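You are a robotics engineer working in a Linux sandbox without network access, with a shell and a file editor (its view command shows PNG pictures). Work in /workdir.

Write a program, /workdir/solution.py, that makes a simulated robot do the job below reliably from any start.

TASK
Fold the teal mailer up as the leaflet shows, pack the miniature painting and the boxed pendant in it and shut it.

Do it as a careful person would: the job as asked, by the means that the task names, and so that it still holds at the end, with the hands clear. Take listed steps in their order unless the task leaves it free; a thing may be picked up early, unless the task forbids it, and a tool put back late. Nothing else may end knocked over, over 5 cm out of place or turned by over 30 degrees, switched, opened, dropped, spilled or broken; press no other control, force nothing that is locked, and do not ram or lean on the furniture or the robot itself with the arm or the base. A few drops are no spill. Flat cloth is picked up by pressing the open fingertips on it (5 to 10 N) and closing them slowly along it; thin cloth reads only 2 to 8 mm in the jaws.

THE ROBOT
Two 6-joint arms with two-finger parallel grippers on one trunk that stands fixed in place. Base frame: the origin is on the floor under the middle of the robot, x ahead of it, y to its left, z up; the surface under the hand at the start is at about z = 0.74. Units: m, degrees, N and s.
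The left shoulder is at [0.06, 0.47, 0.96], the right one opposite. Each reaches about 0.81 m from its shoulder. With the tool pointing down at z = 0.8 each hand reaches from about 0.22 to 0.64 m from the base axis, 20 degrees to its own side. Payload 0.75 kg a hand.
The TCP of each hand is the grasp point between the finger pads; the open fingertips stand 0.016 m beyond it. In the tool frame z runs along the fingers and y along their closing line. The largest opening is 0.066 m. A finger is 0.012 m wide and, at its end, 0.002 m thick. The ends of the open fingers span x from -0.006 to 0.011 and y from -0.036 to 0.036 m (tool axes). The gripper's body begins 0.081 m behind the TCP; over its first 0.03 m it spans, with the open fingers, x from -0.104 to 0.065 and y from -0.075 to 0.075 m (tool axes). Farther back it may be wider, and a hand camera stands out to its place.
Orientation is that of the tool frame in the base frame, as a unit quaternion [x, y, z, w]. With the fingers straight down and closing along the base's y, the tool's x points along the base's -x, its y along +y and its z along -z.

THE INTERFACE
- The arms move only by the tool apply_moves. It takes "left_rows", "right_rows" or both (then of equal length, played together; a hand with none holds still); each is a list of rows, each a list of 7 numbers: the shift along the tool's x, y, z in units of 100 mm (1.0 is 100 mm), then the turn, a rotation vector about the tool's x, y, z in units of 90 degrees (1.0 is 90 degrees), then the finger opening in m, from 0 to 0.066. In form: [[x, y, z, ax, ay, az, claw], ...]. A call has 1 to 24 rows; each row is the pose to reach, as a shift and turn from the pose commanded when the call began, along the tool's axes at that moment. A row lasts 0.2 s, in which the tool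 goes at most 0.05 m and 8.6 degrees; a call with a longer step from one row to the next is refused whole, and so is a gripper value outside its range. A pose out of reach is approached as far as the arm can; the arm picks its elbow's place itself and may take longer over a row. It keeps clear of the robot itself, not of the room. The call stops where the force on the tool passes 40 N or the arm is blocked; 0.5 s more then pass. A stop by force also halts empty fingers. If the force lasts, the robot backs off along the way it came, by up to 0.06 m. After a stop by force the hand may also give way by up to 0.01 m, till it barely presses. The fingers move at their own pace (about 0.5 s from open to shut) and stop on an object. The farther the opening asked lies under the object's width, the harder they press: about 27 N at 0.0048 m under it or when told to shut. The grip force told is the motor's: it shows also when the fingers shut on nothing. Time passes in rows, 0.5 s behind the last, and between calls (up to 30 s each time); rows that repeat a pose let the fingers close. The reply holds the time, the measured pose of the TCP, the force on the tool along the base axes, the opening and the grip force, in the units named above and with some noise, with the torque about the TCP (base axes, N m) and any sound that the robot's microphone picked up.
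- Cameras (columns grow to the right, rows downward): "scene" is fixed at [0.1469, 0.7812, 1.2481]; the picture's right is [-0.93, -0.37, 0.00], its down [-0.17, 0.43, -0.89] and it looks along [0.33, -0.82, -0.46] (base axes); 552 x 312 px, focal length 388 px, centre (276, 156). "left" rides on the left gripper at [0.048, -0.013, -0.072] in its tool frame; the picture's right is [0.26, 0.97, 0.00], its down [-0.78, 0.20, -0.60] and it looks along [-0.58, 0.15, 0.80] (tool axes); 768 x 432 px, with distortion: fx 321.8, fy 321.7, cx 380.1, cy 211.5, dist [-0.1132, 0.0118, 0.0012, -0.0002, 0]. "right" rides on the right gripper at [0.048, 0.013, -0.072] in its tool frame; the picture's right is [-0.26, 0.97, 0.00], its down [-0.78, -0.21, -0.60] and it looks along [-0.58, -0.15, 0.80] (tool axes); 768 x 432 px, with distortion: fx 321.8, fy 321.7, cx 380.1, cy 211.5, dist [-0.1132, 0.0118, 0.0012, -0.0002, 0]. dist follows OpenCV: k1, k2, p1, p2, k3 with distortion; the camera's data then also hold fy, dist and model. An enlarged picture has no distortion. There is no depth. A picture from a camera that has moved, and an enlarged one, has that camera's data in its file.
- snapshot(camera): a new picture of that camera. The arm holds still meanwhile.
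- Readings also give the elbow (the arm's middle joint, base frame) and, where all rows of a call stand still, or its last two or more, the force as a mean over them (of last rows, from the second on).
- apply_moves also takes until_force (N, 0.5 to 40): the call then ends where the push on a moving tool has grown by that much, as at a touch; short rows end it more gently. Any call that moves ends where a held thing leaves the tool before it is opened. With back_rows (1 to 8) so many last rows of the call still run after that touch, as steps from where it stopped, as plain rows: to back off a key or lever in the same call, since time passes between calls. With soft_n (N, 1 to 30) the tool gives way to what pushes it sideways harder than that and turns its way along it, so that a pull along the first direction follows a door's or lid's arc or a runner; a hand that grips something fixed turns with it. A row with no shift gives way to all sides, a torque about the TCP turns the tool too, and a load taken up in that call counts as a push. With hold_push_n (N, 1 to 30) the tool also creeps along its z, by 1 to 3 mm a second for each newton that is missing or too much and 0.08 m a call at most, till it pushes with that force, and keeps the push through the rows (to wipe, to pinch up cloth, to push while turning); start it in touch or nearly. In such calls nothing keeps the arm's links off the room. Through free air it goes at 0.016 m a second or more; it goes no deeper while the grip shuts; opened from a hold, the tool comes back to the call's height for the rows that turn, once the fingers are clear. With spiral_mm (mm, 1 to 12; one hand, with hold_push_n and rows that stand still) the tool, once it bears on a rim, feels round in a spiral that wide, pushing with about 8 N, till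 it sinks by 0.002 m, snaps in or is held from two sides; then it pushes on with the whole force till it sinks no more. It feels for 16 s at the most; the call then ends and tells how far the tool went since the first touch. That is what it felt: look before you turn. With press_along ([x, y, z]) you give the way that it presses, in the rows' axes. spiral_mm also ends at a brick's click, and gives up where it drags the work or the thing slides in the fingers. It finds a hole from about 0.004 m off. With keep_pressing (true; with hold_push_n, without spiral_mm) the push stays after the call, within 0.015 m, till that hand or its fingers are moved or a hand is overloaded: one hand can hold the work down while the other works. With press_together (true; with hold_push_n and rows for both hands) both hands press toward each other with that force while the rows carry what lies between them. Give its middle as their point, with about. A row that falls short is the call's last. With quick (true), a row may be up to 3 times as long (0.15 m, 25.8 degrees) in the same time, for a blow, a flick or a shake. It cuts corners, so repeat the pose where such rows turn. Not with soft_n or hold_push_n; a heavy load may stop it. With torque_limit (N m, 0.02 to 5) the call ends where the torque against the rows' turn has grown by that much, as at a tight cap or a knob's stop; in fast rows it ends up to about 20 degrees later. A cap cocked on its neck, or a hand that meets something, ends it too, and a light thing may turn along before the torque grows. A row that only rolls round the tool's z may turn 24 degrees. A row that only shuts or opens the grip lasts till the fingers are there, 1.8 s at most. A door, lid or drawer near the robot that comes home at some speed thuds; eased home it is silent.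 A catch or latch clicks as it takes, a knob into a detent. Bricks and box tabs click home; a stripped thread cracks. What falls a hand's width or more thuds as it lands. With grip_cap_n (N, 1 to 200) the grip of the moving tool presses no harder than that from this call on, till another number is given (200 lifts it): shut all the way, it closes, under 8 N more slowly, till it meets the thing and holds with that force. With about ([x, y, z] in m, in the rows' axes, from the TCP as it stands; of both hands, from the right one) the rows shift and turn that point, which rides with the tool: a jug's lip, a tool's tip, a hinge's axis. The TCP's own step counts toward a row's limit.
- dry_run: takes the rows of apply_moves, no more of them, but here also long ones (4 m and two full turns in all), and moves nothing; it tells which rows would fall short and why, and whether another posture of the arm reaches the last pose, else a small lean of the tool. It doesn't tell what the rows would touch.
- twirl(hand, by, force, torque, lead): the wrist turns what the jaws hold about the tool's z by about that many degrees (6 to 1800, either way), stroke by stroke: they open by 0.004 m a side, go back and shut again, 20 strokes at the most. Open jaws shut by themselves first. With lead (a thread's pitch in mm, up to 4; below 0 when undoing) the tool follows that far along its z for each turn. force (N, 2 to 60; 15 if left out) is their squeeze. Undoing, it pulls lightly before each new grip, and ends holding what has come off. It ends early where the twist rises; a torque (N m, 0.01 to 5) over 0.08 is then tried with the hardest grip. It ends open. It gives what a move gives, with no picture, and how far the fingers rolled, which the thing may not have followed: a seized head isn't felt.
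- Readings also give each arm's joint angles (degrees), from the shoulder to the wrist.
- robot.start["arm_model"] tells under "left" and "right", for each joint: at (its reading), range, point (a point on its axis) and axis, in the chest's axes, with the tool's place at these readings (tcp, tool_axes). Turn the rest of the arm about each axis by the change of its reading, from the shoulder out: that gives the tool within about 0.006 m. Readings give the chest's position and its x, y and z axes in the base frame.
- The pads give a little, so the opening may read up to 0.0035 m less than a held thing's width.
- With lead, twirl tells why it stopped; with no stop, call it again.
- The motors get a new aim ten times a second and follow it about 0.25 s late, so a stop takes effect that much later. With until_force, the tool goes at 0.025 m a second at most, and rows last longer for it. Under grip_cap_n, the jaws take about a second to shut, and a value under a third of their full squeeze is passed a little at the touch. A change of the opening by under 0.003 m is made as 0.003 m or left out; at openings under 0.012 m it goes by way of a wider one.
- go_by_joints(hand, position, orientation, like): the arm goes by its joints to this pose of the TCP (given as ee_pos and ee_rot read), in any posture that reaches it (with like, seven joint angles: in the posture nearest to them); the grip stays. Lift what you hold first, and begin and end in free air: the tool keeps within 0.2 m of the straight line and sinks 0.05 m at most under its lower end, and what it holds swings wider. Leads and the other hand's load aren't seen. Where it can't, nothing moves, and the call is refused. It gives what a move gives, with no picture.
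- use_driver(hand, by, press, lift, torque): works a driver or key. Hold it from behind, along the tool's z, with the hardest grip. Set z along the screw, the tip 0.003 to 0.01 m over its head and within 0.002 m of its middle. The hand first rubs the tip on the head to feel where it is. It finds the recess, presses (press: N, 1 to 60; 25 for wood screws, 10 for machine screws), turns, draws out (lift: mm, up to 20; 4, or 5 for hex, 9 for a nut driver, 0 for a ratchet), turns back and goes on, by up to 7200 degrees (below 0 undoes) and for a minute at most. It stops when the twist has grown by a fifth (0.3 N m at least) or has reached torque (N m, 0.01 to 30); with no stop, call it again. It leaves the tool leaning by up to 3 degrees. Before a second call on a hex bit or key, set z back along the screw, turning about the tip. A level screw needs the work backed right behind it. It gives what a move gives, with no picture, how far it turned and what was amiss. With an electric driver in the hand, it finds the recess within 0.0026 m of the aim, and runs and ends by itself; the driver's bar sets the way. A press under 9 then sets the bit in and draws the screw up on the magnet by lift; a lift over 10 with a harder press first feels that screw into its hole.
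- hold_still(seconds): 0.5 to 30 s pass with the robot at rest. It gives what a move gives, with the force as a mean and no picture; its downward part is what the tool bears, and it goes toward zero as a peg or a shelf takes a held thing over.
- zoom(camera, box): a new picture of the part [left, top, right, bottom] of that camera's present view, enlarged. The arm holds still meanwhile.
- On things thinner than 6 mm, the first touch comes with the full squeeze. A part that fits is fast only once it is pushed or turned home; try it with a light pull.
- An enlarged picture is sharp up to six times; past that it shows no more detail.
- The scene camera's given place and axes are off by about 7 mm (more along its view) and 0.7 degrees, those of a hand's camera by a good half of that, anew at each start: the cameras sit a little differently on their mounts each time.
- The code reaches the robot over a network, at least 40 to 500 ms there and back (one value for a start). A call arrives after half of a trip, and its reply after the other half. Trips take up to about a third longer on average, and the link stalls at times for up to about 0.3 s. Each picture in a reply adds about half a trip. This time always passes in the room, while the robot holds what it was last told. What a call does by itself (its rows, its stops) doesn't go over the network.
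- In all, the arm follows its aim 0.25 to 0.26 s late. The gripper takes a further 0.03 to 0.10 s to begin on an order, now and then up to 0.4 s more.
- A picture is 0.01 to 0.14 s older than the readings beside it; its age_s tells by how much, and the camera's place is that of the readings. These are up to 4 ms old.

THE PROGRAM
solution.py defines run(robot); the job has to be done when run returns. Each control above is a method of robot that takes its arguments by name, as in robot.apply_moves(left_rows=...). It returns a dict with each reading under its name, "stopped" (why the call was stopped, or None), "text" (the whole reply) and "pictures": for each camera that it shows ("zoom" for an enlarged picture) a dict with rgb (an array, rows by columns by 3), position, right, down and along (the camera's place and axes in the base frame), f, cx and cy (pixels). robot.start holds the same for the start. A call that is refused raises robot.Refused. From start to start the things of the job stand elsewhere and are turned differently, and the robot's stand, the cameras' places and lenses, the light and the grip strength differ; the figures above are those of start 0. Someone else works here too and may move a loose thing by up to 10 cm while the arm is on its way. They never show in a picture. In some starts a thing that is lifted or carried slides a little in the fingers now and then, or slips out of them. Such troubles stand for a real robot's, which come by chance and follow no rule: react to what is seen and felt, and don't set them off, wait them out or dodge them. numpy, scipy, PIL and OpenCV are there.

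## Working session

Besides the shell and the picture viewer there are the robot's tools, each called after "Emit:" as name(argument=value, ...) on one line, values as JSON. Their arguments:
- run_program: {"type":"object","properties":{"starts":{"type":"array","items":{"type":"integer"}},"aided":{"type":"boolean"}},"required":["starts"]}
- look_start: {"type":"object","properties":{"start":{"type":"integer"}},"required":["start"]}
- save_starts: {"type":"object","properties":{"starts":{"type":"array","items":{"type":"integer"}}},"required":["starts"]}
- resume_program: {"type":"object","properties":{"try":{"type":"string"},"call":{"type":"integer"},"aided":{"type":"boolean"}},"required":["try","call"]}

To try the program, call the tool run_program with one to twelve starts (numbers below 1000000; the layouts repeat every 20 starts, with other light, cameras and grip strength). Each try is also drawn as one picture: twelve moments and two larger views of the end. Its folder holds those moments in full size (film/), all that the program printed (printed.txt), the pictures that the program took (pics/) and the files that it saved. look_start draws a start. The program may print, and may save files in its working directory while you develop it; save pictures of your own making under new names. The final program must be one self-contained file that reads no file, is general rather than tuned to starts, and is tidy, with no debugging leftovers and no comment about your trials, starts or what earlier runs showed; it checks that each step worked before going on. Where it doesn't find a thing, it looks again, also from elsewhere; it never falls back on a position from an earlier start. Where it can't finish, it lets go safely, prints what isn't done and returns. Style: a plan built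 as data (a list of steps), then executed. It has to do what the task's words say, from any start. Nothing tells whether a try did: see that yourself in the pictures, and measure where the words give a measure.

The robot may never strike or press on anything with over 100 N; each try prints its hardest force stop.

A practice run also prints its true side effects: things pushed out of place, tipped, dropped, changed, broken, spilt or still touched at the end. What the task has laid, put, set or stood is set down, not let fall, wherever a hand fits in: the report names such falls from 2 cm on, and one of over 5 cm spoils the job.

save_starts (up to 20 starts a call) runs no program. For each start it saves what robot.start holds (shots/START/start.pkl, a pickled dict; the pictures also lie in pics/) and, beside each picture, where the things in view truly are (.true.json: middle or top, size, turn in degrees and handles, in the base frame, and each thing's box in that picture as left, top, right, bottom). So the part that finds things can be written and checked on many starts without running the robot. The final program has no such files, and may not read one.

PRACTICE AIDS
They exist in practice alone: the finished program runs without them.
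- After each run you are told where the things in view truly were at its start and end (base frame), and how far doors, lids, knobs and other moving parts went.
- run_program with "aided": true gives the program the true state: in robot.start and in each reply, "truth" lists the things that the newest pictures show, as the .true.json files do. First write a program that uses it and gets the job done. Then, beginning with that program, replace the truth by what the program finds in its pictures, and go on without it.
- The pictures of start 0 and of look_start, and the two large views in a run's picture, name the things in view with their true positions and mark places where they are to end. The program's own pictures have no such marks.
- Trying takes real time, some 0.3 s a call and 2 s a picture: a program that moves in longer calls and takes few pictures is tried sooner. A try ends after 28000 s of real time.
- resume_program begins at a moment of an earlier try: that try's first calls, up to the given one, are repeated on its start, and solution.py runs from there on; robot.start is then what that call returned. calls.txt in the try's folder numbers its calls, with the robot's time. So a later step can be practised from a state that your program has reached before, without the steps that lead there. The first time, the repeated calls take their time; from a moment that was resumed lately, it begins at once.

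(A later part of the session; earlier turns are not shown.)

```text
truly, at the end (base frame, m): teal mailer middle [0.433, -0.026, 0.741], turned -98.0 degrees; miniature painting middle [0.443, 0.024, 0.751], turned -103.0 degrees; boxed pendant middle [0.422, -0.052, 0.752], turned -100.0 degrees; teal mailer right lid wing middle [0.442, -0.103, 0.846], turned to 94.2 degrees (shut 90.0, open 0.0); teal mailer right wall top middle [0.421, -0.11, 0.8], turned to 90.9 degrees (shut 90.0, open 0.0); teal mailer right outer wall middle [0.42, -0.113, 0.771], turned to 89.5 degrees (shut 90.0, open 0.0); teal mailer right inner wall middle [0.421, -0.106, 0.772], turned to 88.4 degrees (shut 90.0, open 0.0); teal mailer tuck flap middle [0.445, -0.028, 0.915], turned to 42.3 degrees (shut 90.0, open 0.0); teal mailer left wall top middle [0.445, 0.059, 0.801], turned to 90.4 degrees (shut 90.0, open 0.0); teal mailer left lid wing middle [0.464, 0.046, 0.846], turned to 94.0 degrees (shut 90.0, open 0.0); teal mailer left outer wall middle [0.445, 0.062, 0.771], turned to 89.5 degrees (shut 90.0, open 0.0); teal mailer front wall middle [0.382, -0.018, 0.771], turned to 89.6 degrees (shut 90.0, open 0.0); teal mailer lid middle [0.474, -0.032, 0.85], turned to 8.9 degrees (shut 90.0, open 0.0); teal mailer left inner wall middle [0.444, 0.055, 0.772], turned to 88.9 degrees (shut 90.0, open 0.0); teal mailer back wall middle [0.483, -0.033, 0.771], turned to 91.1 degrees (shut 90.0, open 0.0); mailer leaflet middle [0.718, 0.092, 0.873], turned -109.0 degrees
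truly, parts that move: teal mailer left wall top turns from 90 (shut) to 0 (open) degrees: -0 at the start, -0 to 91.4 on the way, 90.4 at the end; teal mailer left outer wall turns from 90 (shut) to 0 (open) degrees: -0 at the start, -0.1 to 90.8 on the way, 89.5 at the end; teal mailer left inner wall turns from 90 (shut) to 0 (open) degrees: -0 at the start, -0.1 to 109.9 on the way, 88.9 at the end; teal mailer left back ear turns from 90 (shut) to 0 (open) degrees: 0 at the start, -1.2 to 159 on the way, 89.4 at the end; teal mailer left front ear turns from 90 (shut) to 0 (open) degrees: -0 at the start, -22.2 to 157.9 on the way, 89.4 at the end; teal mailer right outer wall turns from 90 (shut) to 0 (open) degrees: -0 at the start, -0.1 to 90.5 on the way, 89.5 at the end; teal mailer right wall top turns from 90 (shut) to 0 (open) degrees: -0 at the start, -2.3 to 98.3 on the way, 90.9 at the end; teal mailer right front ear turns from 90 (shut) to 0 (open) degrees: -0 at the start, -22.2 to 156.9 on the way, 89.4 at the end
step 32, 1364 s, real 1605 s; roll the right side in: stopped in row 2 (right hand): the arm was blocked (hand on something outside); the co | roll the right side in: stopped in row 2 (right hand): the force on the tool passed its limit at 42 N (the rea | roll the right side in: stopped in row 2 (right hand): the force on the tool passed its limit at 40 N (the rea | roll the right side in x4 True | bend the tuck flap x2 True | shut the lid: the left hand cannot reach [0.5 0.1 0.8] | shut the lid: the left hand cannot reach [0.5 0.1 0.8] | shut the lid: the left hand cannot reach [0.5 0.1 0.8]

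start 7: the program ran to its end; ended at 956 s after 520 calls; force stops 4, the hardest at 46 N; side effects: none; picture: runs/054_start7/film.png
truly, at the start (base frame, m): teal mailer middle [0.408, 0.014, 0.741], turned -128.0 degrees; miniature painting middle [0.395, 0.228, 0.748], turned -114.0 degrees; teal mailer inside top [0.412, 0.012, 0.743], turned -128.0 degrees; boxed pendant middle [0.431, -0.381, 0.749], turned -100.0 degrees; teal mailer right back ear middle [0.405, -0.119, 0.741], turned to 0.0 degrees (shut 90.0, open 0.0); teal mailer right inner wall middle [0.296, -0.13, 0.741], turned to -0.0 degrees (shut 90.0, open 0.0); teal mailer right wall top middle [0.316, -0.105, 0.741], turned to -0.0 degrees (shut 90.0, open 0.0); teal mailer right lid wing middle [0.475, -0.162, 0.741], turned to 0.0 degrees (shut 90.0, open 0.0); teal mailer right outer wall middle [0.336, -0.079, 0.741], turned to -0.0 degrees (shut 90.0, open 0.0); teal mailer back wall middle [0.472, -0.036, 0.741], turned to -0.0 degrees (shut 90.0, open 0.0); teal mailer right front ear middle [0.28, -0.022, 0.741], turned to -0.0 degrees (shut 90.0, open 0.0); teal mailer lid middle [0.535, -0.084, 0.741], turned to -0.0 degrees (shut 90.0, open 0.0); teal mailer front wall middle [0.345, 0.064, 0.741], turned to 0.0 degrees (shut 90.0, open 0.0); teal mailer tuck flap middle [0.595, -0.131, 0.741], turned to -0.0 degrees (shut 90.0, open 0.0); teal mailer left front ear middle [0.412, 0.148, 0.741], turned to -0.0 degrees (shut 90.0, open 0.0); teal mailer left outer wall middle [0.481, 0.107, 0.741], turned to -0.0 degrees (shut 90.0, open 0.0)
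truly, at the end (base frame, m): teal mailer middle [0.406, 0.001, 0.741], turned -122.0 degrees; miniature painting middle [0.427, 0.289, 0.748], turned -90.0 degrees; teal mailer inside top [0.409, -0.001, 0.743], turned -122.0 degrees; boxed pendant middle [0.431, -0.381, 0.749], turned -100.0 degrees; teal mailer left inner wall middle [0.449, 0.07, 0.773], turned to 95.9 degrees (shut 90.0, open 0.0); teal mailer left front ear middle [0.426, 0.089, 0.77], turned to 89.4 degrees (shut 90.0, open 0.0); teal mailer left outer wall middle [0.453, 0.076, 0.771], turned to 89.5 degrees (shut 90.0, open 0.0); teal mailer front wall middle [0.362, 0.029, 0.771], turned to 88.6 degrees (shut 90.0, open 0.0); teal mailer left wall top middle [0.451, 0.073, 0.801], turned to 83.3 degrees (shut 90.0, open 0.0); teal mailer left back ear middle [0.477, 0.057, 0.77], turned to 89.4 degrees (shut 90.0, open 0.0); teal mailer back wall middle [0.45, -0.027, 0.771], turned to 88.4 degrees (shut 90.0, open 0.0); teal mailer lid middle [0.443, -0.023, 0.85], turned to 11.7 degrees (shut 90.0, open 0.0); teal mailer left lid wing middle [0.496, 0.061, 0.85], turned to 1.0 degrees (shut 90.0, open 0.0); teal mailer right front ear middle [0.336, -0.055, 0.77], turned to 91.2 degrees (shut 90.0, open 0.0); teal mailer right back ear middle [0.386, -0.086, 0.77], turned to 91.9 degrees (shut 90.0, open 0.0); teal mailer right outer wall middle [0.344, -0.097, 0.752], turned to 20.4 degrees (shut 90.0, open 0.0)
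truly, parts that move: teal mailer right back ear turns from 90 (shut) to 0 (open) degrees: 0 at the start, -2.9 to 157.8 on the way, 91.9 at the end; teal mailer right inner wall turns from 90 (shut) to 0 (open) degrees: -0 at the start, -0.1 to 39.4 on the way, 36.7 at the end; teal mailer right wall top turns from 90 (shut) to 0 (open) degrees: -0 at the start, -1.9 to 14.7 on the way, 6.5 at the end; teal mailer right lid wing turns from 90 (shut) to 0 (open) degrees: 0 at the start, -0.4 to 1.5 on the way, 0.5 at the end; teal mailer right outer wall turns from 90 (shut) to 0 (open) degrees: -0 at the start, -0.1 to 65.9 on the way, 20.4 at the end; teal mailer back wall turns from 90 (shut) to 0 (open) degrees: -0 at the start, -0 to 89.2 on the way, 88.4 at the end; teal mailer right front ear turns from 90 (shut) to 0 (open) degrees: -0 at the start, -16.9 to 156 on the way, 91.2 at the end; teal mailer lid turns from 90 (shut) to 0 (open) degrees: -0 at the start, -0 to 30.8 on the way, 11.7 at the end
step 26, 956 s, real 1235 s; roll the right side in: stopped in row 2 (right hand): the force on the tool passed its limit at 41 N (the rea | roll the right side in: stopped in row 3 (right hand): the force on the tool passed its limit at 40 N (the rea | roll the right side in: stopped in row 3 (right hand): the force on the tool passed its limit at 40 N (the rea | roll the right side in: a pose was out of reach | roll the right side in: a pose was out of reach | roll the right side in: a pose was out of reach | roll the right side in: a pose was out of reach | roll the right side in x4 False

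start 20: the program ran to its end; ended at 1220 s after 659 calls; force stops 0; side effects: none; picture: runs/054_start20/film.png
truly, at the start (base frame, m): teal mailer middle [0.357, -0.114, 0.741], turned -26.0 degrees; miniature painting middle [0.338, 0.28, 0.748], turned -59.0 degrees; teal mailer inside top [0.359, -0.11, 0.743], turned -26.0 degrees; boxed pendant middle [0.349, -0.319, 0.749], turned -107.0 degrees; teal mailer left lid wing middle [0.34, 0.074, 0.741], turned to 0.0 degrees (shut 90.0, open 0.0); teal mailer left back ear middle [0.296, 0.005, 0.741], turned to 0.0 degrees (shut 90.0, open 0.0); teal mailer lid middle [0.428, 0.03, 0.741], turned to -0.0 degrees (shut 90.0, open 0.0); teal mailer tuck flap middle [0.462, 0.098, 0.741], turned to -0.0 degrees (shut 90.0, open 0.0); teal mailer right front ear middle [0.418, -0.233, 0.741], turned to -0.0 degrees (shut 90.0, open 0.0); teal mailer back wall middle [0.393, -0.041, 0.741], turned to -0.0 degrees (shut 90.0, open 0.0); teal mailer right inner wall middle [0.521, -0.195, 0.741], turned to -0.0 degrees (shut 90.0, open 0.0); teal mailer right wall top middle [0.492, -0.181, 0.741], turned to -0.0 degrees (shut 90.0, open 0.0); teal mailer right outer wall middle [0.463, -0.166, 0.741], turned to -0.0 degrees (shut 90.0, open 0.0); teal mailer left outer wall middle [0.251, -0.061, 0.741], turned to -0.0 degrees (shut 90.0, open 0.0); teal mailer left wall top middle [0.222, -0.047, 0.741], turned to -0.0 degrees (shut 90.0, open 0.0); teal mailer left inner wall middle [0.193, -0.033, 0.741], turned to -0.0 degrees (shut 90.0, open 0.0)
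truly, at the end (base frame, m): teal mailer middle [0.423, 0.015, 0.741], turned -82.0 degrees; miniature painting middle [0.408, 0.057, 0.751], turned -84.0 degrees; boxed pendant middle [0.413, -0.014, 0.752], turned -84.0 degrees; teal mailer left lid wing middle [0.428, 0.092, 0.843], turned to 94.7 degrees (shut 90.0, open 0.0); teal mailer left wall top middle [0.411, 0.099, 0.801], turned to 88.8 degrees (shut 90.0, open 0.0); teal mailer left outer wall middle [0.41, 0.103, 0.771], turned to 89.5 degrees (shut 90.0, open 0.0); teal mailer left inner wall middle [0.411, 0.096, 0.772], turned to 90.5 degrees (shut 90.0, open 0.0); teal mailer right lid wing middle [0.449, -0.057, 0.843], turned to 94.1 degrees (shut 90.0, open 0.0); teal mailer tuck flap middle [0.424, 0.015, 0.911], turned to 39.3 degrees (shut 90.0, open 0.0); teal mailer right wall top middle [0.434, -0.069, 0.801], turned to 89.6 degrees (shut 90.0, open 0.0); teal mailer right outer wall middle [0.435, -0.073, 0.771], turned to 89.5 degrees (shut 90.0, open 0.0); teal mailer right inner wall middle [0.434, -0.066, 0.772], turned to 89.7 degrees (shut 90.0, open 0.0); teal mailer lid middle [0.459, 0.02, 0.848], turned to 15.0 degrees (shut 90.0, open 0.0); teal mailer front wall middle [0.371, 0.008, 0.771], turned to 89.5 degrees (shut 90.0, open 0.0); teal mailer back wall middle [0.473, 0.022, 0.771], turned to 91.2 degrees (shut 90.0, open 0.0)
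truly, parts that move: teal mailer left lid wing turns from 90 (shut) to 0 (open) degrees: 0 at the start, 0 to 172 on the way, 94.7 at the end; teal mailer left back ear turns from 90 (shut) to 0 (open) degrees: 0 at the start, -4.9 to 154.2 on the way, 89.5 at the end; teal mailer lid turns from 90 (shut) to 0 (open) degrees: -0 at the start, -0 to 31.4 on the way, 15 at the end; teal mailer tuck flap turns from 90 (shut) to 0 (open) degrees: -0 at the start, -0 to 71.9 on the way, 39.3 at the end; teal mailer right front ear turns from 90 (shut) to 0 (open) degrees: -0 at the start, -20.4 to 157.6 on the way, 89.4 at the end; teal mailer back wall turns from 90 (shut) to 0 (open) degrees: -0 at the start, -0 to 91.3 on the way, 91.2 at the end; teal mailer right inner wall turns from 90 (shut) to 0 (open) degrees: -0 at the start, -0.2 to 111.7 on the way, 89.7 at the end; teal mailer right wall top turns from 90 (shut) to 0 (open) degrees: -0 at the start, -0.1 to 98.3 on the way, 89.6 at the end
step 32, 1220 s, real 1452 s; lay the mailer straight x3 True | bend the tuck flap x2 True | shut the lid: the right hand cannot reach [ 0.5 -0.1  0.8] | shut the lid: the right hand cannot reach [ 0.5 -0.1  0.8] | shut the lid: the right hand cannot reach [ 0.5 -0.1  0.8] | shut the lid: the right hand cannot reach [ 0.5 -0.1  0.8] | shut the lid: the right hand cannot reach [ 0.5 -0.1  0.8] | shut the lid x5 False

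start 21: the program ran to its end; ended at 1235 s after 637 calls; force stops 0; side effects: none; picture: runs/054_start21/film.png
truly, at the start (base frame, m): teal mailer middle [0.361, 0.066, 0.741], turned -61.0 degrees; miniature painting middle [0.398, 0.318, 0.748], turned -85.0 degrees; teal mailer inside top [0.364, 0.068, 0.743], turned -61.0 degrees; boxed pendant middle [0.401, -0.309, 0.749], turned -57.0 degrees; teal mailer left lid wing middle [0.454, 0.23, 0.741], turned to 0.0 degrees (shut 90.0, open 0.0); teal mailer left back ear middle [0.379, 0.199, 0.741], turned to 0.0 degrees (shut 90.0, open 0.0); teal mailer left wall top middle [0.288, 0.198, 0.741], turned to -0.0 degrees (shut 90.0, open 0.0); teal mailer left inner wall middle [0.273, 0.226, 0.741], turned to -0.0 degrees (shut 90.0, open 0.0); teal mailer left outer wall middle [0.304, 0.17, 0.741], turned to -0.0 degrees (shut 90.0, open 0.0); teal mailer lid middle [0.501, 0.143, 0.741], turned to -0.0 degrees (shut 90.0, open 0.0); teal mailer back wall middle [0.432, 0.105, 0.741], turned to -0.0 degrees (shut 90.0, open 0.0); teal mailer tuck flap middle [0.568, 0.18, 0.741], turned to -0.0 degrees (shut 90.0, open 0.0); teal mailer right front ear middle [0.343, -0.066, 0.741], turned to -0.0 degrees (shut 90.0, open 0.0); teal mailer front wall middle [0.29, 0.027, 0.741], turned to 0.0 degrees (shut 90.0, open 0.0); teal mailer left front ear middle [0.239, 0.122, 0.741], turned to -0.0 degrees (shut 90.0, open 0.0); teal mailer right outer wall middle [0.418, -0.037, 0.741], turned to -0.0 degrees (shut 90.0, open 0.0)
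truly, at the end (base frame, m): teal mailer middle [0.395, 0.014, 0.741], turned -79.0 degrees; miniature painting middle [0.384, 0.048, 0.751], turned -77.0 degrees; boxed pendant middle [0.392, -0.014, 0.752], turned -81.0 degrees; teal mailer left lid wing middle [0.399, 0.091, 0.845], turned to 95.2 degrees (shut 90.0, open 0.0); teal mailer left wall top middle [0.379, 0.098, 0.801], turned to 89.6 degrees (shut 90.0, open 0.0); teal mailer left outer wall middle [0.378, 0.101, 0.771], turned to 89.5 degrees (shut 90.0, open 0.0); teal mailer left inner wall middle [0.379, 0.094, 0.772], turned to 89.7 degrees (shut 90.0, open 0.0); teal mailer right lid wing middle [0.428, -0.056, 0.845], turned to 94.9 degrees (shut 90.0, open 0.0); teal mailer right wall top middle [0.412, -0.069, 0.8], turned to 91.7 degrees (shut 90.0, open 0.0); teal mailer tuck flap middle [0.404, 0.016, 0.915], turned to 37.4 degrees (shut 90.0, open 0.0); teal mailer right outer wall middle [0.412, -0.073, 0.771], turned to 89.5 degrees (shut 90.0, open 0.0); teal mailer right inner wall middle [0.411, -0.066, 0.772], turned to 87.6 degrees (shut 90.0, open 0.0); teal mailer lid middle [0.434, 0.022, 0.849], turned to 11.1 degrees (shut 90.0, open 0.0); teal mailer front wall middle [0.344, 0.004, 0.771], turned to 89.5 degrees (shut 90.0, open 0.0); teal mailer back wall middle [0.445, 0.024, 0.771], turned to 91.3 degrees (shut 90.0, open 0.0)
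truly, parts that move: teal mailer left lid wing turns from 90 (shut) to 0 (open) degrees: 0 at the start, 0 to 172 on the way, 95.2 at the end; teal mailer left back ear turns from 90 (shut) to 0 (open) degrees: 0 at the start, -6.6 to 161.3 on the way, 89.5 at the end; teal mailer left wall top turns from 90 (shut) to 0 (open) degrees: -0 at the start, -0 to 92.5 on the way, 89.6 at the end; teal mailer left inner wall turns from 90 (shut) to 0 (open) degrees: -0 at the start, -0 to 110.3 on the way, 89.7 at the end; teal mailer left outer wall turns from 90 (shut) to 0 (open) degrees: -0 at the start, -0.1 to 90.8 on the way, 89.5 at the end; teal mailer lid turns from 90 (shut) to 0 (open) degrees: -0 at the start, -0 to 25.8 on the way, 11.1 at the end; teal mailer back wall turns from 90 (shut) to 0 (open) degrees: -0 at the start, -0 to 91.3 on the way, 91.3 at the end; teal mailer tuck flap turns from 90 (shut) to 0 (open) degrees: -0 at the start, -0.1 to 69.1 on the way, 37.4 at the end
step 32, 1234 s, real 1454 s; shut the lid: the right hand cannot reach [ 0.5 -0.1  0.8] | shut the lid: the right hand cannot reach [ 0.5 -0.1  0.8] | shut the lid: the right hand cannot reach [ 0.5 -0.1  0.8] | shut the lid: the right hand cannot reach [ 0.5 -0.1  0.8] | shut the lid: the right hand cannot reach [ 0.5 -0.1  0.8] | shut the lid x5 False

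start 24: the program ran to its end; ended at 26 s after 24 calls; force stops 0; side effects: none; picture: runs/054_start24/film.png
truly, at the start (base frame, m): teal mailer middle [0.333, 0.064, 0.741], turned -120.0 degrees; miniature painting middle [0.298, 0.366, 0.748], turned -100.0 degrees; teal mailer inside top [0.337, 0.062, 0.743], turned -120.0 degrees; boxed pendant middle [0.301, -0.199, 0.749], turned -90.0 degrees; teal mailer right back ear middle [0.347, -0.069, 0.741], turned to 0.0 degrees (shut 90.0, open 0.0); teal mailer right outer wall middle [0.273, -0.037, 0.741], turned to -0.0 degrees (shut 90.0, open 0.0); teal mailer right wall top middle [0.257, -0.066, 0.741], turned to -0.0 degrees (shut 90.0, open 0.0); teal mailer right lid wing middle [0.422, -0.102, 0.741], turned to 0.0 degrees (shut 90.0, open 0.0); teal mailer right inner wall middle [0.241, -0.093, 0.741], turned to -0.0 degrees (shut 90.0, open 0.0); teal mailer back wall middle [0.403, 0.023, 0.741], turned to -0.0 degrees (shut 90.0, open 0.0); teal mailer lid middle [0.472, -0.017, 0.741], turned to -0.0 degrees (shut 90.0, open 0.0); teal mailer right front ear middle [0.21, 0.012, 0.741], turned to -0.0 degrees (shut 90.0, open 0.0); teal mailer left inner wall middle [0.425, 0.222, 0.741], turned to -0.0 degrees (shut 90.0, open 0.0); teal mailer front wall middle [0.263, 0.105, 0.741], turned to 0.0 degrees (shut 90.0, open 0.0); teal mailer left wall top middle [0.409, 0.195, 0.741], turned to -0.0 degrees (shut 90.0, open 0.0); teal mailer tuck flap middle [0.537, -0.055, 0.741], turned to -0.0 degrees (shut 90.0, open 0.0)
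truly, at the end (base frame, m): teal mailer middle [0.333, 0.064, 0.741], turned -120.0 degrees; miniature painting middle [0.298, 0.366, 0.748], turned -100.0 degrees; teal mailer inside top [0.337, 0.062, 0.743], turned -120.0 degrees; boxed pendant middle [0.301, -0.199, 0.749], turned -90.0 degrees; teal mailer left front ear middle [0.319, 0.197, 0.741], turned to -0.0 degrees (shut 90.0, open 0.0); teal mailer left outer wall middle [0.393, 0.166, 0.741], turned to -0.0 degrees (shut 90.0, open 0.0); teal mailer left wall top middle [0.409, 0.195, 0.741], turned to -0.0 degrees (shut 90.0, open 0.0); teal mailer left inner wall middle [0.425, 0.222, 0.741], turned to -0.0 degrees (shut 90.0, open 0.0); teal mailer front wall middle [0.263, 0.105, 0.741], turned to 0.0 degrees (shut 90.0, open 0.0); teal mailer right inner wall middle [0.241, -0.093, 0.741], turned to -0.0 degrees (shut 90.0, open 0.0); teal mailer right back ear middle [0.347, -0.069, 0.741], turned to 0.0 degrees (shut 90.0, open 0.0); teal mailer right lid wing middle [0.422, -0.102, 0.741], turned to 0.0 degrees (shut 90.0, open 0.0); teal mailer right wall top middle [0.257, -0.066, 0.741], turned to -0.0 degrees (shut 90.0, open 0.0); teal mailer left back ear middle [0.456, 0.117, 0.741], turned to 0.0 degrees (shut 90.0, open 0.0); teal mailer right outer wall middle [0.273, -0.037, 0.741], turned to -0.0 degrees (shut 90.0, open 0.0); teal mailer back wall middle [0.403, 0.023, 0.741], turned to -0.0 degrees (shut 90.0, open 0.0)
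truly, parts that move: teal mailer right back ear turns from 90 (shut) to 0 (open) degrees: 0 at the start, 0 to 0 on the way, 0 at the end; teal mailer right outer wall turns from 90 (shut) to 0 (open) degrees: -0 at the start, -0 to -0 on the way, -0 at the end; teal mailer right wall top turns from 90 (shut) to 0 (open) degrees: -0 at the start, -0 to -0 on the way, -0 at the end; teal mailer right lid wing turns from 90 (shut) to 0 (open) degrees: 0 at the start, 0 to 0 on the way, 0 at the end; teal mailer right inner wall turns from 90 (shut) to 0 (open) degrees: -0 at the start, -0 to -0 on the way, -0 at the end; teal mailer back wall turns from 90 (shut) to 0 (open) degrees: -0 at the start, -0 to -0 on the way, -0 at the end; teal mailer lid turns from 90 (shut) to 0 (open) degrees: -0 at the start, -0 to -0 on the way, -0 at the end; teal mailer right front ear turns from 90 (shut) to 0 (open) degrees: -0 at the start, -0 to -0 on the way, -0 at the end
step 1, 26 s, real 38 s; find the things: the flat mailer cannot be found | find the things: the flat mailer cannot be found | find the things: the flat mailer cannot be found | find the things: the flat mailer cannot be found | find the things: the flat mailer cannot be found | find the things x5 False

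start 26: the program ran to its end; ended at 1188 s after 663 calls; force stops 0; side effects: none; picture: runs/054_start26/film.png
truly, at the start (base frame, m): teal mailer middle [0.35, -0.008, 0.741], turned -108.0 degrees; miniature painting middle [0.365, 0.304, 0.748], turned -84.0 degrees; teal mailer inside top [0.354, -0.009, 0.743], turned -108.0 degrees; boxed pendant middle [0.338, -0.267, 0.749], turned -91.0 degrees; teal mailer right back ear middle [0.392, -0.135, 0.741], turned to 0.0 degrees (shut 90.0, open 0.0); teal mailer right outer wall middle [0.314, -0.12, 0.741], turned to -0.0 degrees (shut 90.0, open 0.0); teal mailer right lid wing middle [0.472, -0.152, 0.741], turned to 0.0 degrees (shut 90.0, open 0.0); teal mailer right wall top middle [0.303, -0.152, 0.741], turned to -0.0 degrees (shut 90.0, open 0.0); teal mailer left inner wall middle [0.408, 0.165, 0.741], turned to -0.0 degrees (shut 90.0, open 0.0); teal mailer right inner wall middle [0.293, -0.182, 0.741], turned to -0.0 degrees (shut 90.0, open 0.0); teal mailer left wall top middle [0.398, 0.135, 0.741], turned to -0.0 degrees (shut 90.0, open 0.0); teal mailer back wall middle [0.428, -0.034, 0.741], turned to -0.0 degrees (shut 90.0, open 0.0); teal mailer left outer wall middle [0.387, 0.104, 0.741], turned to -0.0 degrees (shut 90.0, open 0.0); teal mailer left front ear middle [0.308, 0.119, 0.741], turned to -0.0 degrees (shut 90.0, open 0.0); teal mailer lid middle [0.503, -0.058, 0.741], turned to -0.0 degrees (shut 90.0, open 0.0); teal mailer right front ear middle [0.241, -0.085, 0.741], turned to -0.0 degrees (shut 90.0, open 0.0)
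truly, at the end (base frame, m): teal mailer left wall top middle [0.373, 0.087, 0.801], turned to 84.8 degrees (shut 90.0, open 0.0); teal mailer right wall top middle [0.392, -0.082, 0.801], turned to 90.3 degrees (shut 90.0, open 0.0); teal mailer left outer wall middle [0.373, 0.09, 0.771], turned to 89.5 degrees (shut 90.0, open 0.0); teal mailer left inner wall middle [0.373, 0.083, 0.772], turned to 94.4 degrees (shut 90.0, open 0.0); teal mailer left lid wing middle [0.375, 0.077, 0.777], turned to 95.0 degrees (shut 90.0, open 0.0); teal mailer right outer wall middle [0.392, -0.086, 0.771], turned to 89.5 degrees (shut 90.0, open 0.0); teal mailer right inner wall middle [0.391, -0.079, 0.772], turned to 89.0 degrees (shut 90.0, open 0.0); teal mailer right lid wing middle [0.392, -0.072, 0.777], turned to 94.5 degrees (shut 90.0, open 0.0); teal mailer lid middle [0.383, 0.002, 0.798], turned to 91.5 degrees (shut 90.0, open 0.0); teal mailer front wall middle [0.331, -0.003, 0.771], turned to 89.3 degrees (shut 90.0, open 0.0); teal mailer tuck flap middle [0.334, -0.003, 0.77], turned to 88.0 degrees (shut 90.0, open 0.0); teal mailer back wall middle [0.433, 0.008, 0.771], turned to 91.2 degrees (shut 90.0, open 0.0)
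truly, parts that move: teal mailer right back ear turns from 90 (shut) to 0 (open) degrees: 0 at the start, -6.2 to 158.7 on the way, 89.5 at the end; teal mailer right outer wall turns from 90 (shut) to 0 (open) degrees: -0 at the start, -0.1 to 90.5 on the way, 89.5 at the end; teal mailer right lid wing turns from 90 (shut) to 0 (open) degrees: 0 at the start, 0 to 172 on the way, 94.5 at the end; teal mailer right wall top turns from 90 (shut) to 0 (open) degrees: -0 at the start, -0 to 98.3 on the way, 90.3 at the end; teal mailer left inner wall turns from 90 (shut) to 0 (open) degrees: -0 at the start, -0 to 111.1 on the way, 94.4 at the end; teal mailer right inner wall turns from 90 (shut) to 0 (open) degrees: -0 at the start, -0.1 to 110.2 on the way, 89 at the end; teal mailer left wall top turns from 90 (shut) to 0 (open) degrees: -0 at the start, -0.2 to 86.9 on the way, 84.8 at the end; teal mailer back wall turns from 90 (shut) to 0 (open) degrees: -0 at the start, -0 to 91.3 on the way, 91.2 at the end
step 32, 1187 s, real 1453 s; move the miniature painting out of the way: the miniature painting has been moved | move the miniature painting out of the way x2 True

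start 29: the program ran to its end; ended at 1411 s after 737 calls; force stops 1, the hardest at 40 N; side effects: none; picture: runs/054_start29/film.png
truly, at the start (base frame, m): teal mailer middle [0.411, -0.153, 0.741], turned -110.0 degrees; miniature painting middle [0.462, 0.229, 0.748], turned -60.0 degrees; teal mailer inside top [0.415, -0.154, 0.743], turned -110.0 degrees; boxed pendant middle [0.402, -0.389, 0.749], turned -125.0 degrees; teal mailer left front ear middle [0.373, -0.025, 0.741], turned to -0.0 degrees (shut 90.0, open 0.0); teal mailer left outer wall middle [0.451, -0.042, 0.741], turned to -0.0 degrees (shut 90.0, open 0.0); teal mailer left wall top middle [0.462, -0.011, 0.741], turned to -0.0 degrees (shut 90.0, open 0.0); teal mailer left inner wall middle [0.473, 0.019, 0.741], turned to -0.0 degrees (shut 90.0, open 0.0); teal mailer front wall middle [0.335, -0.125, 0.741], turned to 0.0 degrees (shut 90.0, open 0.0); teal mailer right outer wall middle [0.371, -0.264, 0.741], turned to -0.0 degrees (shut 90.0, open 0.0); teal mailer right back ear middle [0.449, -0.281, 0.741], turned to 0.0 degrees (shut 90.0, open 0.0); teal mailer right wall top middle [0.36, -0.294, 0.741], turned to -0.0 degrees (shut 90.0, open 0.0); teal mailer right inner wall middle [0.349, -0.325, 0.741], turned to -0.0 degrees (shut 90.0, open 0.0); teal mailer right front ear middle [0.3, -0.227, 0.741], turned to -0.0 degrees (shut 90.0, open 0.0); teal mailer right lid wing middle [0.529, -0.3, 0.741], turned to 0.0 degrees (shut 90.0, open 0.0); teal mailer back wall middle [0.487, -0.18, 0.741], turned to -0.0 degrees (shut 90.0, open 0.0)
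truly, at the end (base frame, m): teal mailer middle [0.337, -0.012, 0.741], turned -94.0 degrees; teal mailer right wall top middle [0.331, -0.097, 0.8], turned to 91.4 degrees (shut 90.0, open 0.0); teal mailer right outer wall middle [0.331, -0.1, 0.771], turned to 89.5 degrees (shut 90.0, open 0.0); teal mailer right lid wing middle [0.333, -0.087, 0.777], turned to 94.7 degrees (shut 90.0, open 0.0); teal mailer right inner wall middle [0.331, -0.093, 0.772], turned to 87.9 degrees (shut 90.0, open 0.0); teal mailer left wall top middle [0.342, 0.074, 0.801], turned to 89.5 degrees (shut 90.0, open 0.0); teal mailer left outer wall middle [0.342, 0.077, 0.771], turned to 89.5 degrees (shut 90.0, open 0.0); teal mailer left inner wall middle [0.342, 0.07, 0.772], turned to 89.8 degrees (shut 90.0, open 0.0); teal mailer left lid wing middle [0.343, 0.064, 0.777], turned to 94.2 degrees (shut 90.0, open 0.0); teal mailer lid middle [0.337, -0.012, 0.798], turned to 91.5 degrees (shut 90.0, open 0.0); teal mailer front wall middle [0.285, -0.008, 0.771], turned to 89.3 degrees (shut 90.0, open 0.0); teal mailer tuck flap middle [0.288, -0.008, 0.77], turned to 88.1 degrees (shut 90.0, open 0.0); teal mailer back wall middle [0.387, -0.015, 0.771], turned to 91.2 degrees (shut 90.0, open 0.0)
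truly, parts that move: teal mailer left front ear turns from 90 (shut) to 0 (open) degrees: -0 at the start, -17.6 to 157.8 on the way, 89.4 at the end; teal mailer left outer wall turns from 90 (shut) to 0 (open) degrees: -0 at the start, -0.1 to 91.1 on the way, 89.5 at the end; teal mailer left wall top turns from 90 (shut) to 0 (open) degrees: -0 at the start, -0 to 92.2 on the way, 89.5 at the end; teal mailer left inner wall turns from 90 (shut) to 0 (open) degrees: -0 at the start, -0.1 to 109.3 on the way, 89.8 at the end; teal mailer front wall turns from 90 (shut) to 0 (open) degrees: 0 at the start, 0 to 142.7 on the way, 89.3 at the end; teal mailer right outer wall turns from 90 (shut) to 0 (open) degrees: -0 at the start, -0.1 to 90.5 on the way, 89.5 at the end; teal mailer right back ear turns from 90 (shut) to 0 (open) degrees: 0 at the start, -8 to 155.6 on the way, 89.5 at the end; teal mailer right wall top turns from 90 (shut) to 0 (open) degrees: -0 at the start, -0 to 98.3 on the way, 91.4 at the end
step 32, 1410 s, real 1593 s; lay the mailer straight x3 True | crease the back wall: stopped in row 3 (left hand): the force on the tool passed its limit at 40 N (the readin | crease the back wall x2 True | shut the lid: the right hand is held up | shut the lid x2 True

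start 31: the program ran to its end; ended at 1552 s after 695 calls; force stops 0; side effects: none; picture: runs/054_start31/film.png
truly, at the start (base frame, m): teal mailer middle [0.343, 0.042, 0.741], turned -62.0 degrees; miniature painting middle [0.379, 0.271, 0.748], turned -76.0 degrees; teal mailer inside top [0.347, 0.044, 0.743], turned -62.0 degrees; boxed pendant middle [0.387, -0.368, 0.749], turned -126.0 degrees; teal mailer left back ear middle [0.363, 0.174, 0.741], turned to 0.0 degrees (shut 90.0, open 0.0); teal mailer left lid wing middle [0.439, 0.204, 0.741], turned to 0.0 degrees (shut 90.0, open 0.0); teal mailer back wall middle [0.415, 0.08, 0.741], turned to -0.0 degrees (shut 90.0, open 0.0); teal mailer left outer wall middle [0.288, 0.146, 0.741], turned to -0.0 degrees (shut 90.0, open 0.0); teal mailer left wall top middle [0.273, 0.175, 0.741], turned to -0.0 degrees (shut 90.0, open 0.0); teal mailer lid middle [0.485, 0.117, 0.741], turned to -0.0 degrees (shut 90.0, open 0.0); teal mailer left inner wall middle [0.258, 0.204, 0.741], turned to -0.0 degrees (shut 90.0, open 0.0); teal mailer tuck flap middle [0.552, 0.152, 0.741], turned to -0.0 degrees (shut 90.0, open 0.0); teal mailer left front ear middle [0.223, 0.1, 0.741], turned to -0.0 degrees (shut 90.0, open 0.0); teal mailer front wall middle [0.272, 0.004, 0.741], turned to 0.0 degrees (shut 90.0, open 0.0); teal mailer right back ear middle [0.464, -0.016, 0.741], turned to 0.0 degrees (shut 90.0, open 0.0); teal mailer right lid wing middle [0.531, 0.03, 0.741], turned to 0.0 degrees (shut 90.0, open 0.0)
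truly, at the end (base frame, m): teal mailer middle [0.377, -0.003, 0.741], turned -90.0 degrees; teal mailer right wall top middle [0.376, -0.088, 0.8], turned to 90.9 degrees (shut 90.0, open 0.0); teal mailer left wall top middle [0.377, 0.082, 0.801], turned to 90.3 degrees (shut 90.0, open 0.0); teal mailer left front ear middle [0.348, 0.082, 0.77], turned to 89.4 degrees (shut 90.0, open 0.0); teal mailer right outer wall middle [0.376, -0.092, 0.771], turned to 89.5 degrees (shut 90.0, open 0.0); teal mailer right inner wall middle [0.376, -0.085, 0.772], turned to 88.4 degrees (shut 90.0, open 0.0); teal mailer left outer wall middle [0.377, 0.085, 0.771], turned to 89.5 degrees (shut 90.0, open 0.0); teal mailer right lid wing middle [0.377, -0.078, 0.777], turned to 95.8 degrees (shut 90.0, open 0.0); teal mailer left inner wall middle [0.377, 0.078, 0.772], turned to 89.0 degrees (shut 90.0, open 0.0); teal mailer left lid wing middle [0.378, 0.071, 0.777], turned to 96.4 degrees (shut 90.0, open 0.0); teal mailer lid middle [0.377, -0.003, 0.798], turned to 91.5 degrees (shut 90.0, open 0.0); teal mailer front wall middle [0.325, -0.003, 0.771], turned to 89.2 degrees (shut 90.0, open 0.0); teal mailer back wall middle [0.428, -0.003, 0.771], turned to 91.2 degrees (shut 90.0, open 0.0)
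truly, parts that move: teal mailer left back ear turns from 90 (shut) to 0 (open) degrees: 0 at the start, -8.5 to 161.1 on the way, 89.5 at the end; teal mailer left lid wing turns from 90 (shut) to 0 (open) degrees: 0 at the start, -0.2 to 172 on the way, 96.4 at the end; teal mailer back wall turns from 90 (shut) to 0 (open) degrees: -0 at the start, -0 to 91.3 on the way, 91.2 at the end; teal mailer left outer wall turns from 90 (shut) to 0 (open) degrees: -0 at the start, -0.1 to 91.3 on the way, 89.5 at the end; teal mailer left wall top turns from 90 (shut) to 0 (open) degrees: -0 at the start, -0 to 92.2 on the way, 90.3 at the end; teal mailer lid turns from 90 (shut) to 0 (open) degrees: -0 at the start, -0 to 91.5 on the way, 91.5 at the end; teal mailer left inner wall turns from 90 (shut) to 0 (open) degrees: -0 at the start, -0.1 to 109.5 on the way, 89 at the end; teal mailer tuck flap turns from 90 (shut) to 0 (open) degrees: -0 at the start, -1 to 122.8 on the way, 88.1 at the end
step 32, 1549 s, real 1631 s; move the miniature painting out of the way: the miniature painting has been moved | move the miniature painting out of the way x2 True | fold the right front ear in x2 True

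start 33: the program ran to its end; ended at 163 s after 114 calls; force stops 0; side effects: none; picture: runs/054_start33/film.png
truly, at the start (base frame, m): teal mailer middle [0.329, -0.018, 0.741], turned -59.0 degrees; miniature painting middle [0.327, 0.28, 0.748], turned -91.0 degrees; teal mailer inside top [0.332, -0.015, 0.743], turned -59.0 degrees; boxed pendant middle [0.285, -0.382, 0.749], turned -101.0 degrees; teal mailer left back ear middle [0.341, 0.116, 0.741], turned to 0.0 degrees (shut 90.0, open 0.0); teal mailer right front ear middle [0.316, -0.151, 0.741], turned to -0.0 degrees (shut 90.0, open 0.0); teal mailer right inner wall middle [0.423, -0.174, 0.741], turned to -0.0 degrees (shut 90.0, open 0.0); teal mailer right wall top middle [0.407, -0.147, 0.741], turned to -0.0 degrees (shut 90.0, open 0.0); teal mailer left outer wall middle [0.268, 0.083, 0.741], turned to -0.0 degrees (shut 90.0, open 0.0); teal mailer right outer wall middle [0.39, -0.119, 0.741], turned to -0.0 degrees (shut 90.0, open 0.0); teal mailer left wall top middle [0.251, 0.112, 0.741], turned to -0.0 degrees (shut 90.0, open 0.0); teal mailer left lid wing middle [0.415, 0.15, 0.741], turned to 0.0 degrees (shut 90.0, open 0.0); teal mailer back wall middle [0.398, 0.024, 0.741], turned to -0.0 degrees (shut 90.0, open 0.0); teal mailer left inner wall middle [0.234, 0.139, 0.741], turned to -0.0 degrees (shut 90.0, open 0.0); teal mailer lid middle [0.466, 0.065, 0.741], turned to -0.0 degrees (shut 90.0, open 0.0); teal mailer left front ear middle [0.205, 0.033, 0.741], turned to -0.0 degrees (shut 90.0, open 0.0)
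truly, at the end (base frame, m): teal mailer middle [0.329, -0.018, 0.741], turned -59.0 degrees; miniature painting middle [0.327, 0.28, 0.748], turned -91.0 degrees; teal mailer inside top [0.332, -0.015, 0.743], turned -59.0 degrees; boxed pendant middle [0.285, -0.382, 0.749], turned -101.0 degrees; teal mailer right front ear middle [0.316, -0.151, 0.741], turned to -0.0 degrees (shut 90.0, open 0.0); teal mailer left back ear middle [0.341, 0.116, 0.741], turned to 0.0 degrees (shut 90.0, open 0.0); teal mailer left inner wall middle [0.234, 0.139, 0.741], turned to -0.0 degrees (shut 90.0, open 0.0); teal mailer right wall top middle [0.407, -0.147, 0.741], turned to -0.0 degrees (shut 90.0, open 0.0); teal mailer right inner wall middle [0.423, -0.174, 0.741], turned to -0.0 degrees (shut 90.0, open 0.0); teal mailer right outer wall middle [0.39, -0.119, 0.741], turned to -0.0 degrees (shut 90.0, open 0.0); teal mailer left lid wing middle [0.415, 0.15, 0.741], turned to 0.0 degrees (shut 90.0, open 0.0); teal mailer left wall top middle [0.251, 0.112, 0.741], turned to -0.0 degrees (shut 90.0, open 0.0); teal mailer left outer wall middle [0.268, 0.083, 0.741], turned to -0.0 degrees (shut 90.0, open 0.0); teal mailer front wall middle [0.26, -0.059, 0.741], turned to 0.0 degrees (shut 90.0, open 0.0); teal mailer right back ear middle [0.453, -0.068, 0.741], turned to 0.0 degrees (shut 90.0, open 0.0); teal mailer back wall middle [0.398, 0.024, 0.741], turned to -0.0 degrees (shut 90.0, open 0.0)
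truly, parts that move: teal mailer left back ear turns from 90 (shut) to 0 (open) degrees: 0 at the start, 0 to 0 on the way, 0 at the end; teal mailer right front ear turns from 90 (shut) to 0 (open) degrees: -0 at the start, -0 to -0 on the way, -0 at the end; teal mailer right inner wall turns from 90 (shut) to 0 (open) degrees: -0 at the start, -0 to -0 on the way, -0 at the end; teal mailer right wall top turns from 90 (shut) to 0 (open) degrees: -0 at the start, -0 to -0 on the way, -0 at the end; teal mailer left outer wall turns from 90 (shut) to 0 (open) degrees: -0 at the start, -0 to -0 on the way, -0 at the end; teal mailer right outer wall turns from 90 (shut) to 0 (open) degrees: -0 at the start, -0 to -0 on the way, -0 at the end; teal mailer left wall top turns from 90 (shut) to 0 (open) degrees: -0 at the start, -0 to -0 on the way, -0 at the end; teal mailer left lid wing turns from 90 (shut) to 0 (open) degrees: 0 at the start, 0 to 0 on the way, 0 at the end
step 2, 163 s, real 207 s; move the miniature painting out of the way: the miniature painting cannot be found | move the miniature painting out of the way: the miniature painting cannot be found | move the miniature painting out of the way: the miniature painting cannot be found | move the miniature painting out of the way: the miniature painting cannot be found | move the miniature painting out of the way: the miniature painting cannot be found | move the miniature painting out of the way: the miniature painting cannot be found | move the miniature painting out of the way x0 False

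start 34: the program ran to its end; ended at 1362 s after 757 calls; force stops 0; side effects: none; picture: runs/054_start34/film.png
truly, at the start (base frame, m): teal mailer middle [0.388, 0.093, 0.741], turned -28.0 degrees; miniature painting middle [0.324, 0.375, 0.748], turned -91.0 degrees; teal mailer inside top [0.39, 0.097, 0.743], turned -28.0 degrees; boxed pendant middle [0.356, -0.238, 0.749], turned -117.0 degrees; teal mailer left lid wing middle [0.377, 0.281, 0.741], turned to 0.0 degrees (shut 90.0, open 0.0); teal mailer left back ear middle [0.331, 0.214, 0.741], turned to 0.0 degrees (shut 90.0, open 0.0); teal mailer lid middle [0.463, 0.235, 0.741], turned to -0.0 degrees (shut 90.0, open 0.0); teal mailer back wall middle [0.426, 0.165, 0.741], turned to -0.0 degrees (shut 90.0, open 0.0); teal mailer tuck flap middle [0.499, 0.301, 0.741], turned to -0.0 degrees (shut 90.0, open 0.0); teal mailer left outer wall middle [0.284, 0.149, 0.741], turned to -0.0 degrees (shut 90.0, open 0.0); teal mailer left wall top middle [0.255, 0.164, 0.741], turned to -0.0 degrees (shut 90.0, open 0.0); teal mailer left inner wall middle [0.227, 0.179, 0.741], turned to -0.0 degrees (shut 90.0, open 0.0); teal mailer right lid wing middle [0.55, 0.188, 0.741], turned to 0.0 degrees (shut 90.0, open 0.0); teal mailer front wall middle [0.35, 0.022, 0.741], turned to 0.0 degrees (shut 90.0, open 0.0); teal mailer left front ear middle [0.256, 0.074, 0.741], turned to -0.0 degrees (shut 90.0, open 0.0); teal mailer right back ear middle [0.52, 0.113, 0.741], turned to 0.0 degrees (shut 90.0, open 0.0)
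truly, at the end (base frame, m): teal mailer left wall top middle [0.349, 0.09, 0.801], turned to 89.4 degrees (shut 90.0, open 0.0); teal mailer right wall top middle [0.349, -0.08, 0.8], turned to 91.0 degrees (shut 90.0, open 0.0); teal mailer left outer wall middle [0.349, 0.094, 0.771], turned to 89.5 degrees (shut 90.0, open 0.0); teal mailer right outer wall middle [0.35, -0.083, 0.771], turned to 89.5 degrees (shut 90.0, open 0.0); teal mailer left inner wall middle [0.349, 0.087, 0.772], turned to 89.9 degrees (shut 90.0, open 0.0); teal mailer left lid wing middle [0.351, 0.081, 0.777], turned to 92.8 degrees (shut 90.0, open 0.0); teal mailer right inner wall middle [0.349, -0.076, 0.772], turned to 88.3 degrees (shut 90.0, open 0.0); teal mailer right lid wing middle [0.351, -0.07, 0.777], turned to 94.7 degrees (shut 90.0, open 0.0); teal mailer lid middle [0.35, 0.005, 0.798], turned to 91.5 degrees (shut 90.0, open 0.0); teal mailer front wall middle [0.298, 0.005, 0.771], turned to 89.3 degrees (shut 90.0, open 0.0); teal mailer tuck flap middle [0.301, 0.005, 0.77], turned to 88.1 degrees (shut 90.0, open 0.0); teal mailer back wall middle [0.4, 0.005, 0.771], turned to 91.2 degrees (shut 90.0, open 0.0)
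truly, parts that move: teal mailer left lid wing turns from 90 (shut) to 0 (open) degrees: 0 at the start, 0 to 172 on the way, 92.8 at the end; teal mailer left back ear turns from 90 (shut) to 0 (open) degrees: 0 at the start, -10.3 to 157.9 on the way, 89.5 at the end; teal mailer lid turns from 90 (shut) to 0 (open) degrees: -0 at the start, -1.8 to 91.5 on the way, 91.5 at the end; teal mailer back wall turns from 90 (shut) to 0 (open) degrees: -0 at the start, -0 to 91.3 on the way, 91.2 at the end; teal mailer tuck flap turns from 90 (shut) to 0 (open) degrees: -0 at the start, -0.6 to 126.3 on the way, 88.1 at the end; teal mailer left outer wall turns from 90 (shut) to 0 (open) degrees: -0 at the start, -0.1 to 90.8 on the way, 89.5 at the end; teal mailer left wall top turns from 90 (shut) to 0 (open) degrees: -0 at the start, -0 to 92.9 on the way, 89.4 at the end; teal mailer left inner wall turns from 90 (shut) to 0 (open) degrees: -0 at the start, -0 to 109.6 on the way, 89.9 at the end
step 32, 1361 s, real 1566 s; lay the mailer straight x3 True | crease the back wall x2 True | pack the miniature painting: the miniature painting has been moved | pack the miniature painting x2 True | shut the lid x2 True
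```

```bash
cd /workdir; for s in 20 21 22 26 29 31 34 30; do echo -n "$s: "; grep "STEP" runs/054_start$s/log.txt | awk '$4>=18' | sed -E 's/.*STEP ([0-9]+).* x([0-9]+) \[([^]]*)\].*/\1x\2[\3]/' | grep -v "x0" | tr '\n' ' '; echo; done; awk '/ACT bend the tuck/{f=1} f' runs/054_start21/log.txt | head -42 | cut -c1-170
```

```text
20: 19x1[359 -7 -91] 20x1[359 -7 -91] 21x1[359 -7 -91] 22x1[360 0 -91] 25x1[360 0 -91] 26x1[361 1 -84] 27x1[361 1 -84] 28x1[361 3 -84] 29x1[358 7 -86] 30x1[360 2 -84] 31x2[423 15 -82] 32x5[423 15 -82] 
21: 19x1[362 2 -88] 20x1[362 2 -88] 21x1[362 2 -88] 22x1[369 0 -85] 25x1[369 0 -85] 26x1[367 -1 -78] 27x1[367 -1 -79] 28x1[368 1 -78] 29x1[368 7 -82] 30x1[370 9 -79] 31x1[395 14 -79] 32x5[395 14 -79] 
22: 19x1[367 8 -89] 20x1[367 9 -89] 21x1[368 9 -89] 22x1[371 14 -87] 25x1[372 13 -87] 26x1[379 10 -87] 27x1[380 8 -87] 28x1[381 10 -87] 29x2[380 14 -90] 30x1[381 11 -88] 31x1[399 14 -86] 32x5[399 14 -86] 
26: 19x1[361 7 -90] 20x1[361 7 -90] 21x1[361 7 -90] 22x1[362 8 -89] 25x1[362 8 -90] 26x1[362 5 -84] 27x1[363 3 -84] 28x1[365 5 -84] 29x1[366 7 -87] 30x1[366 3 -84] 31x1[390 2 -85] 32x1[382 2 -84] 
29: 19x1[352 7 -90] 20x1[352 7 -90] 21x1[352 7 -90] 22x1[353 14 -90] 25x1[355 12 -90] 26x1[359 8 -89] 27x1[360 7 -89] 28x1[362 8 -90] 29x1[366 10 -92] 30x1[363 6 -89] 31x1[370 5 -90] 32x2[337 -12 -94] 
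31: 19x1[359 0 -90] 20x1[360 1 -90] 21x1[360 1 -90] 22x1[362 11 -90] 25x1[363 11 -90] 26x1[370 0 -90] 27x1[370 -1 -91] 28x1[371 1 -90] 29x1[373 2 -92] 30x1[372 -3 -90] 31x1[386 -4 -91] 32x1[377 -3 -90] 
34: 19x1[355 3 -89] 20x1[355 4 -89] 21x1[356 4 -89] 22x1[357 11 -89] 25x1[358 10 -89] 26x1[361 6 -90] 27x1[362 5 -90] 28x1[362 6 -90] 29x2[360 10 -91] 30x1[358 5 -89] 31x1[359 3 -90] 32x2[349 5 -90] 
30: 19x1[359 2 -89] 20x1[359 3 -89] 21x1[359 3 -89] 22x1[368 -8 -83] 25x1[368 -8 -83] 26x4[385 -18 -99] 27x1[385 -19 -99] 28x1[386 -18 -98] 29x1[388 -15 -101] 30x1[385 -19 -97] 31x2[433 -26 -98] 32x5[433 -26 -98] 
 579  1084 ACT bend the tuck flap
 580  1088   mv  l [150.  20. 240.] e[ 0.5 -0.9 -0.8] g30 [370 9 -79] 
 581  1090   mv  l [ 24.  32. 229.] e[ 1.1 -0.3 -1.4] g30 [370 9 -79] 
 582  1091   mv  l [  5.  37. 181.] e[ 0.8  1.  -0.3] g30 [370 9 -79] 
 583  1092   mv  l [  5.  37. 181.] e[-1.3  1.2 -0.1] g2 [371 8 -80] 
 584  1093   mv  l [  5.  37. 181.] e[-1.8  1.6 -0.2] g2 f[ 0.  0. -6.] [371 8 -80] 
 585  1096   mv  l [  5.  17. 175.] e[-0.2 -4.1 -4.8] g2 f[ 0.  0. -6.] [385 12 -79] l=22 tf=15
 586  1097   mv  l [  5.  10. 165.] e[ 0.7 -1.7 -7.3] g2 f[ 0.  0. -6.] m[-35.  -2.  10.] b[27. -6. 10.] [395 15 -79] l=26 tf=41
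 587  1099   mv  l [  5.   9. 155.] e[-0.   0.8 -6.1] g2 f[ 0.  0. -6.] b[27. -8. 11.] [399 15 -79 TILT 1] tf=68
 589  1105   mv  l [  5.  13. 170.] e[-0.   3.8  2.1] g2 m[-36.  -5.  10.] [396 14 -79 TILT 4] l=16 tf=37
 590  1106   mv  l [  5.  13. 170.] e[-1.   3.2  2.3] g20 [395 14 -79] l=14
 591  1108   mv  l [ 26. -32. 198.] e[-1.6 -0.2 -0. ] g20 [395 14 -79] l=11
 592  1109   mv  l [126. -32. 218.] e[-1.2  1.6  0.6] g20 [395 14 -79] 
 594  1116   mv  l [197. -16. 170.] e[-2.1  0.7  0.5] g66 [395 14 -79] 
 597  1116 LOOK True ['149/155', '237/267', '236/248'] [397.3  14.8 -79. ] l=8 tf=39 off [ 2.3  0.8 -0. ] liw 87/90 llw 100/95 rlw 99/95
 597  1116 STEP 31 bend the tuck flap True x1 [395 14 -79] bw=91 fw=90 lbe=90 lfe=89 liw=90 llw=95 low=90 lwt=90 l=11 rbe=89 rfe=89 riw=88 rlw=95 row=90 rwt=92 tf=37
 597  1116 ACT shut the lid
 599  1128   mv  r [170.  70. 100.] e[-1.3 -1.4  1.9] g0 [395 14 -79] 
 599  1128 TROUBLE shut the lid: the right hand cannot reach [ 0.5 -0.1  0.8]
 600  1129   mv  r [169.  69. 102.] e[-0.7  1.1  0.5] g0 [395 14 -79] 
 600  1129   mv  r [169.  69. 102.] e[-0.7  1.1  0.5] g0 [395 14 -79] 
 602  1140   mv  r [ 196. -117.  170.] e[-0.2  0.6 -2.1] g65 [395 14 -79] 
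 605  1140 LOOK True ['141/146', '249/269', '220/228'] [397.8  14.7 -79. ]  off [2.8 0.7 0. ] liw 87/90 llw 99/95 rlw 98/95
 605  1140 ACT shut the lid
 607  1152   mv  r [170.  70. 100.] e[-0.4 -1.   1.6] g0 [395 14 -79] 
 607  1152 TROUBLE shut the lid: the right hand cannot reach [ 0.5 -0.1  0.8]
 608  1152   mv  r [170.  69. 102.] e[-0.9  1.6 -0.9] g0 [395 14 -79] 
 608  1152   mv  r [170.  69. 102.] e[-0.9  1.6 -0.9] g0 [395 14 -79] 
 610  1164   mv  r [ 196. -117.  170.] e[ 0.8  0.2 -2.6] g66 [395 14 -79] 
 613  1164 LOOK True ['139/145', '245/269', '220/229'] [397.6  14.7 -79. ]  off [ 2.6  0.7 -0. ] liw 87/90 llw 99/95 rlw 98/95
 613  1164 ACT shut the lid
 615  1176   mv  r [170.  70. 100.] e[-0.2 -0.9  2.4] g0 [395 14 -79] 
 615  1176 TROUBLE shut the lid: the right hand cannot reach [ 0.5 -0.1  0.8]
 616  1176   mv  r [170.  69. 102.] e[-0.9  1.4  0.6] g0 [395 14 -79] 
 616  1176   mv  r [170.  69. 102.] e[-0.9  1.4  0.6] g0 [395 14 -79] 
 618  1187   mv  r [ 196. -117.  170.] e[-0.1  0.6 -2.2] g64 [395 14 -79] 
 621  1187 LOOK True ['144/148', '244/268', '224/230'] [397.6  14.6 -79. ]  off [ 2.6  0.6 -0. ] liw 87/90 llw 100/95 rlw 98/95
 621  1187 ACT shut the lid
 623  1199   mv  r [170.  70. 100.] e[-0.6  0.   1.8] g0 [395 14 -79] 
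 623  1199 TROUBLE shut the lid: the right hand cannot reach [ 0.5 -0.1  0.8]
 624  1200   mv  r [169.  70. 102.] e[-0.8  0.8  1. ] g0 [395 14 -79] 
 624  1200   mv  r [169.  70. 102.] e[-0.8  0.8  1. ] g0 [395 14 -79] 
```

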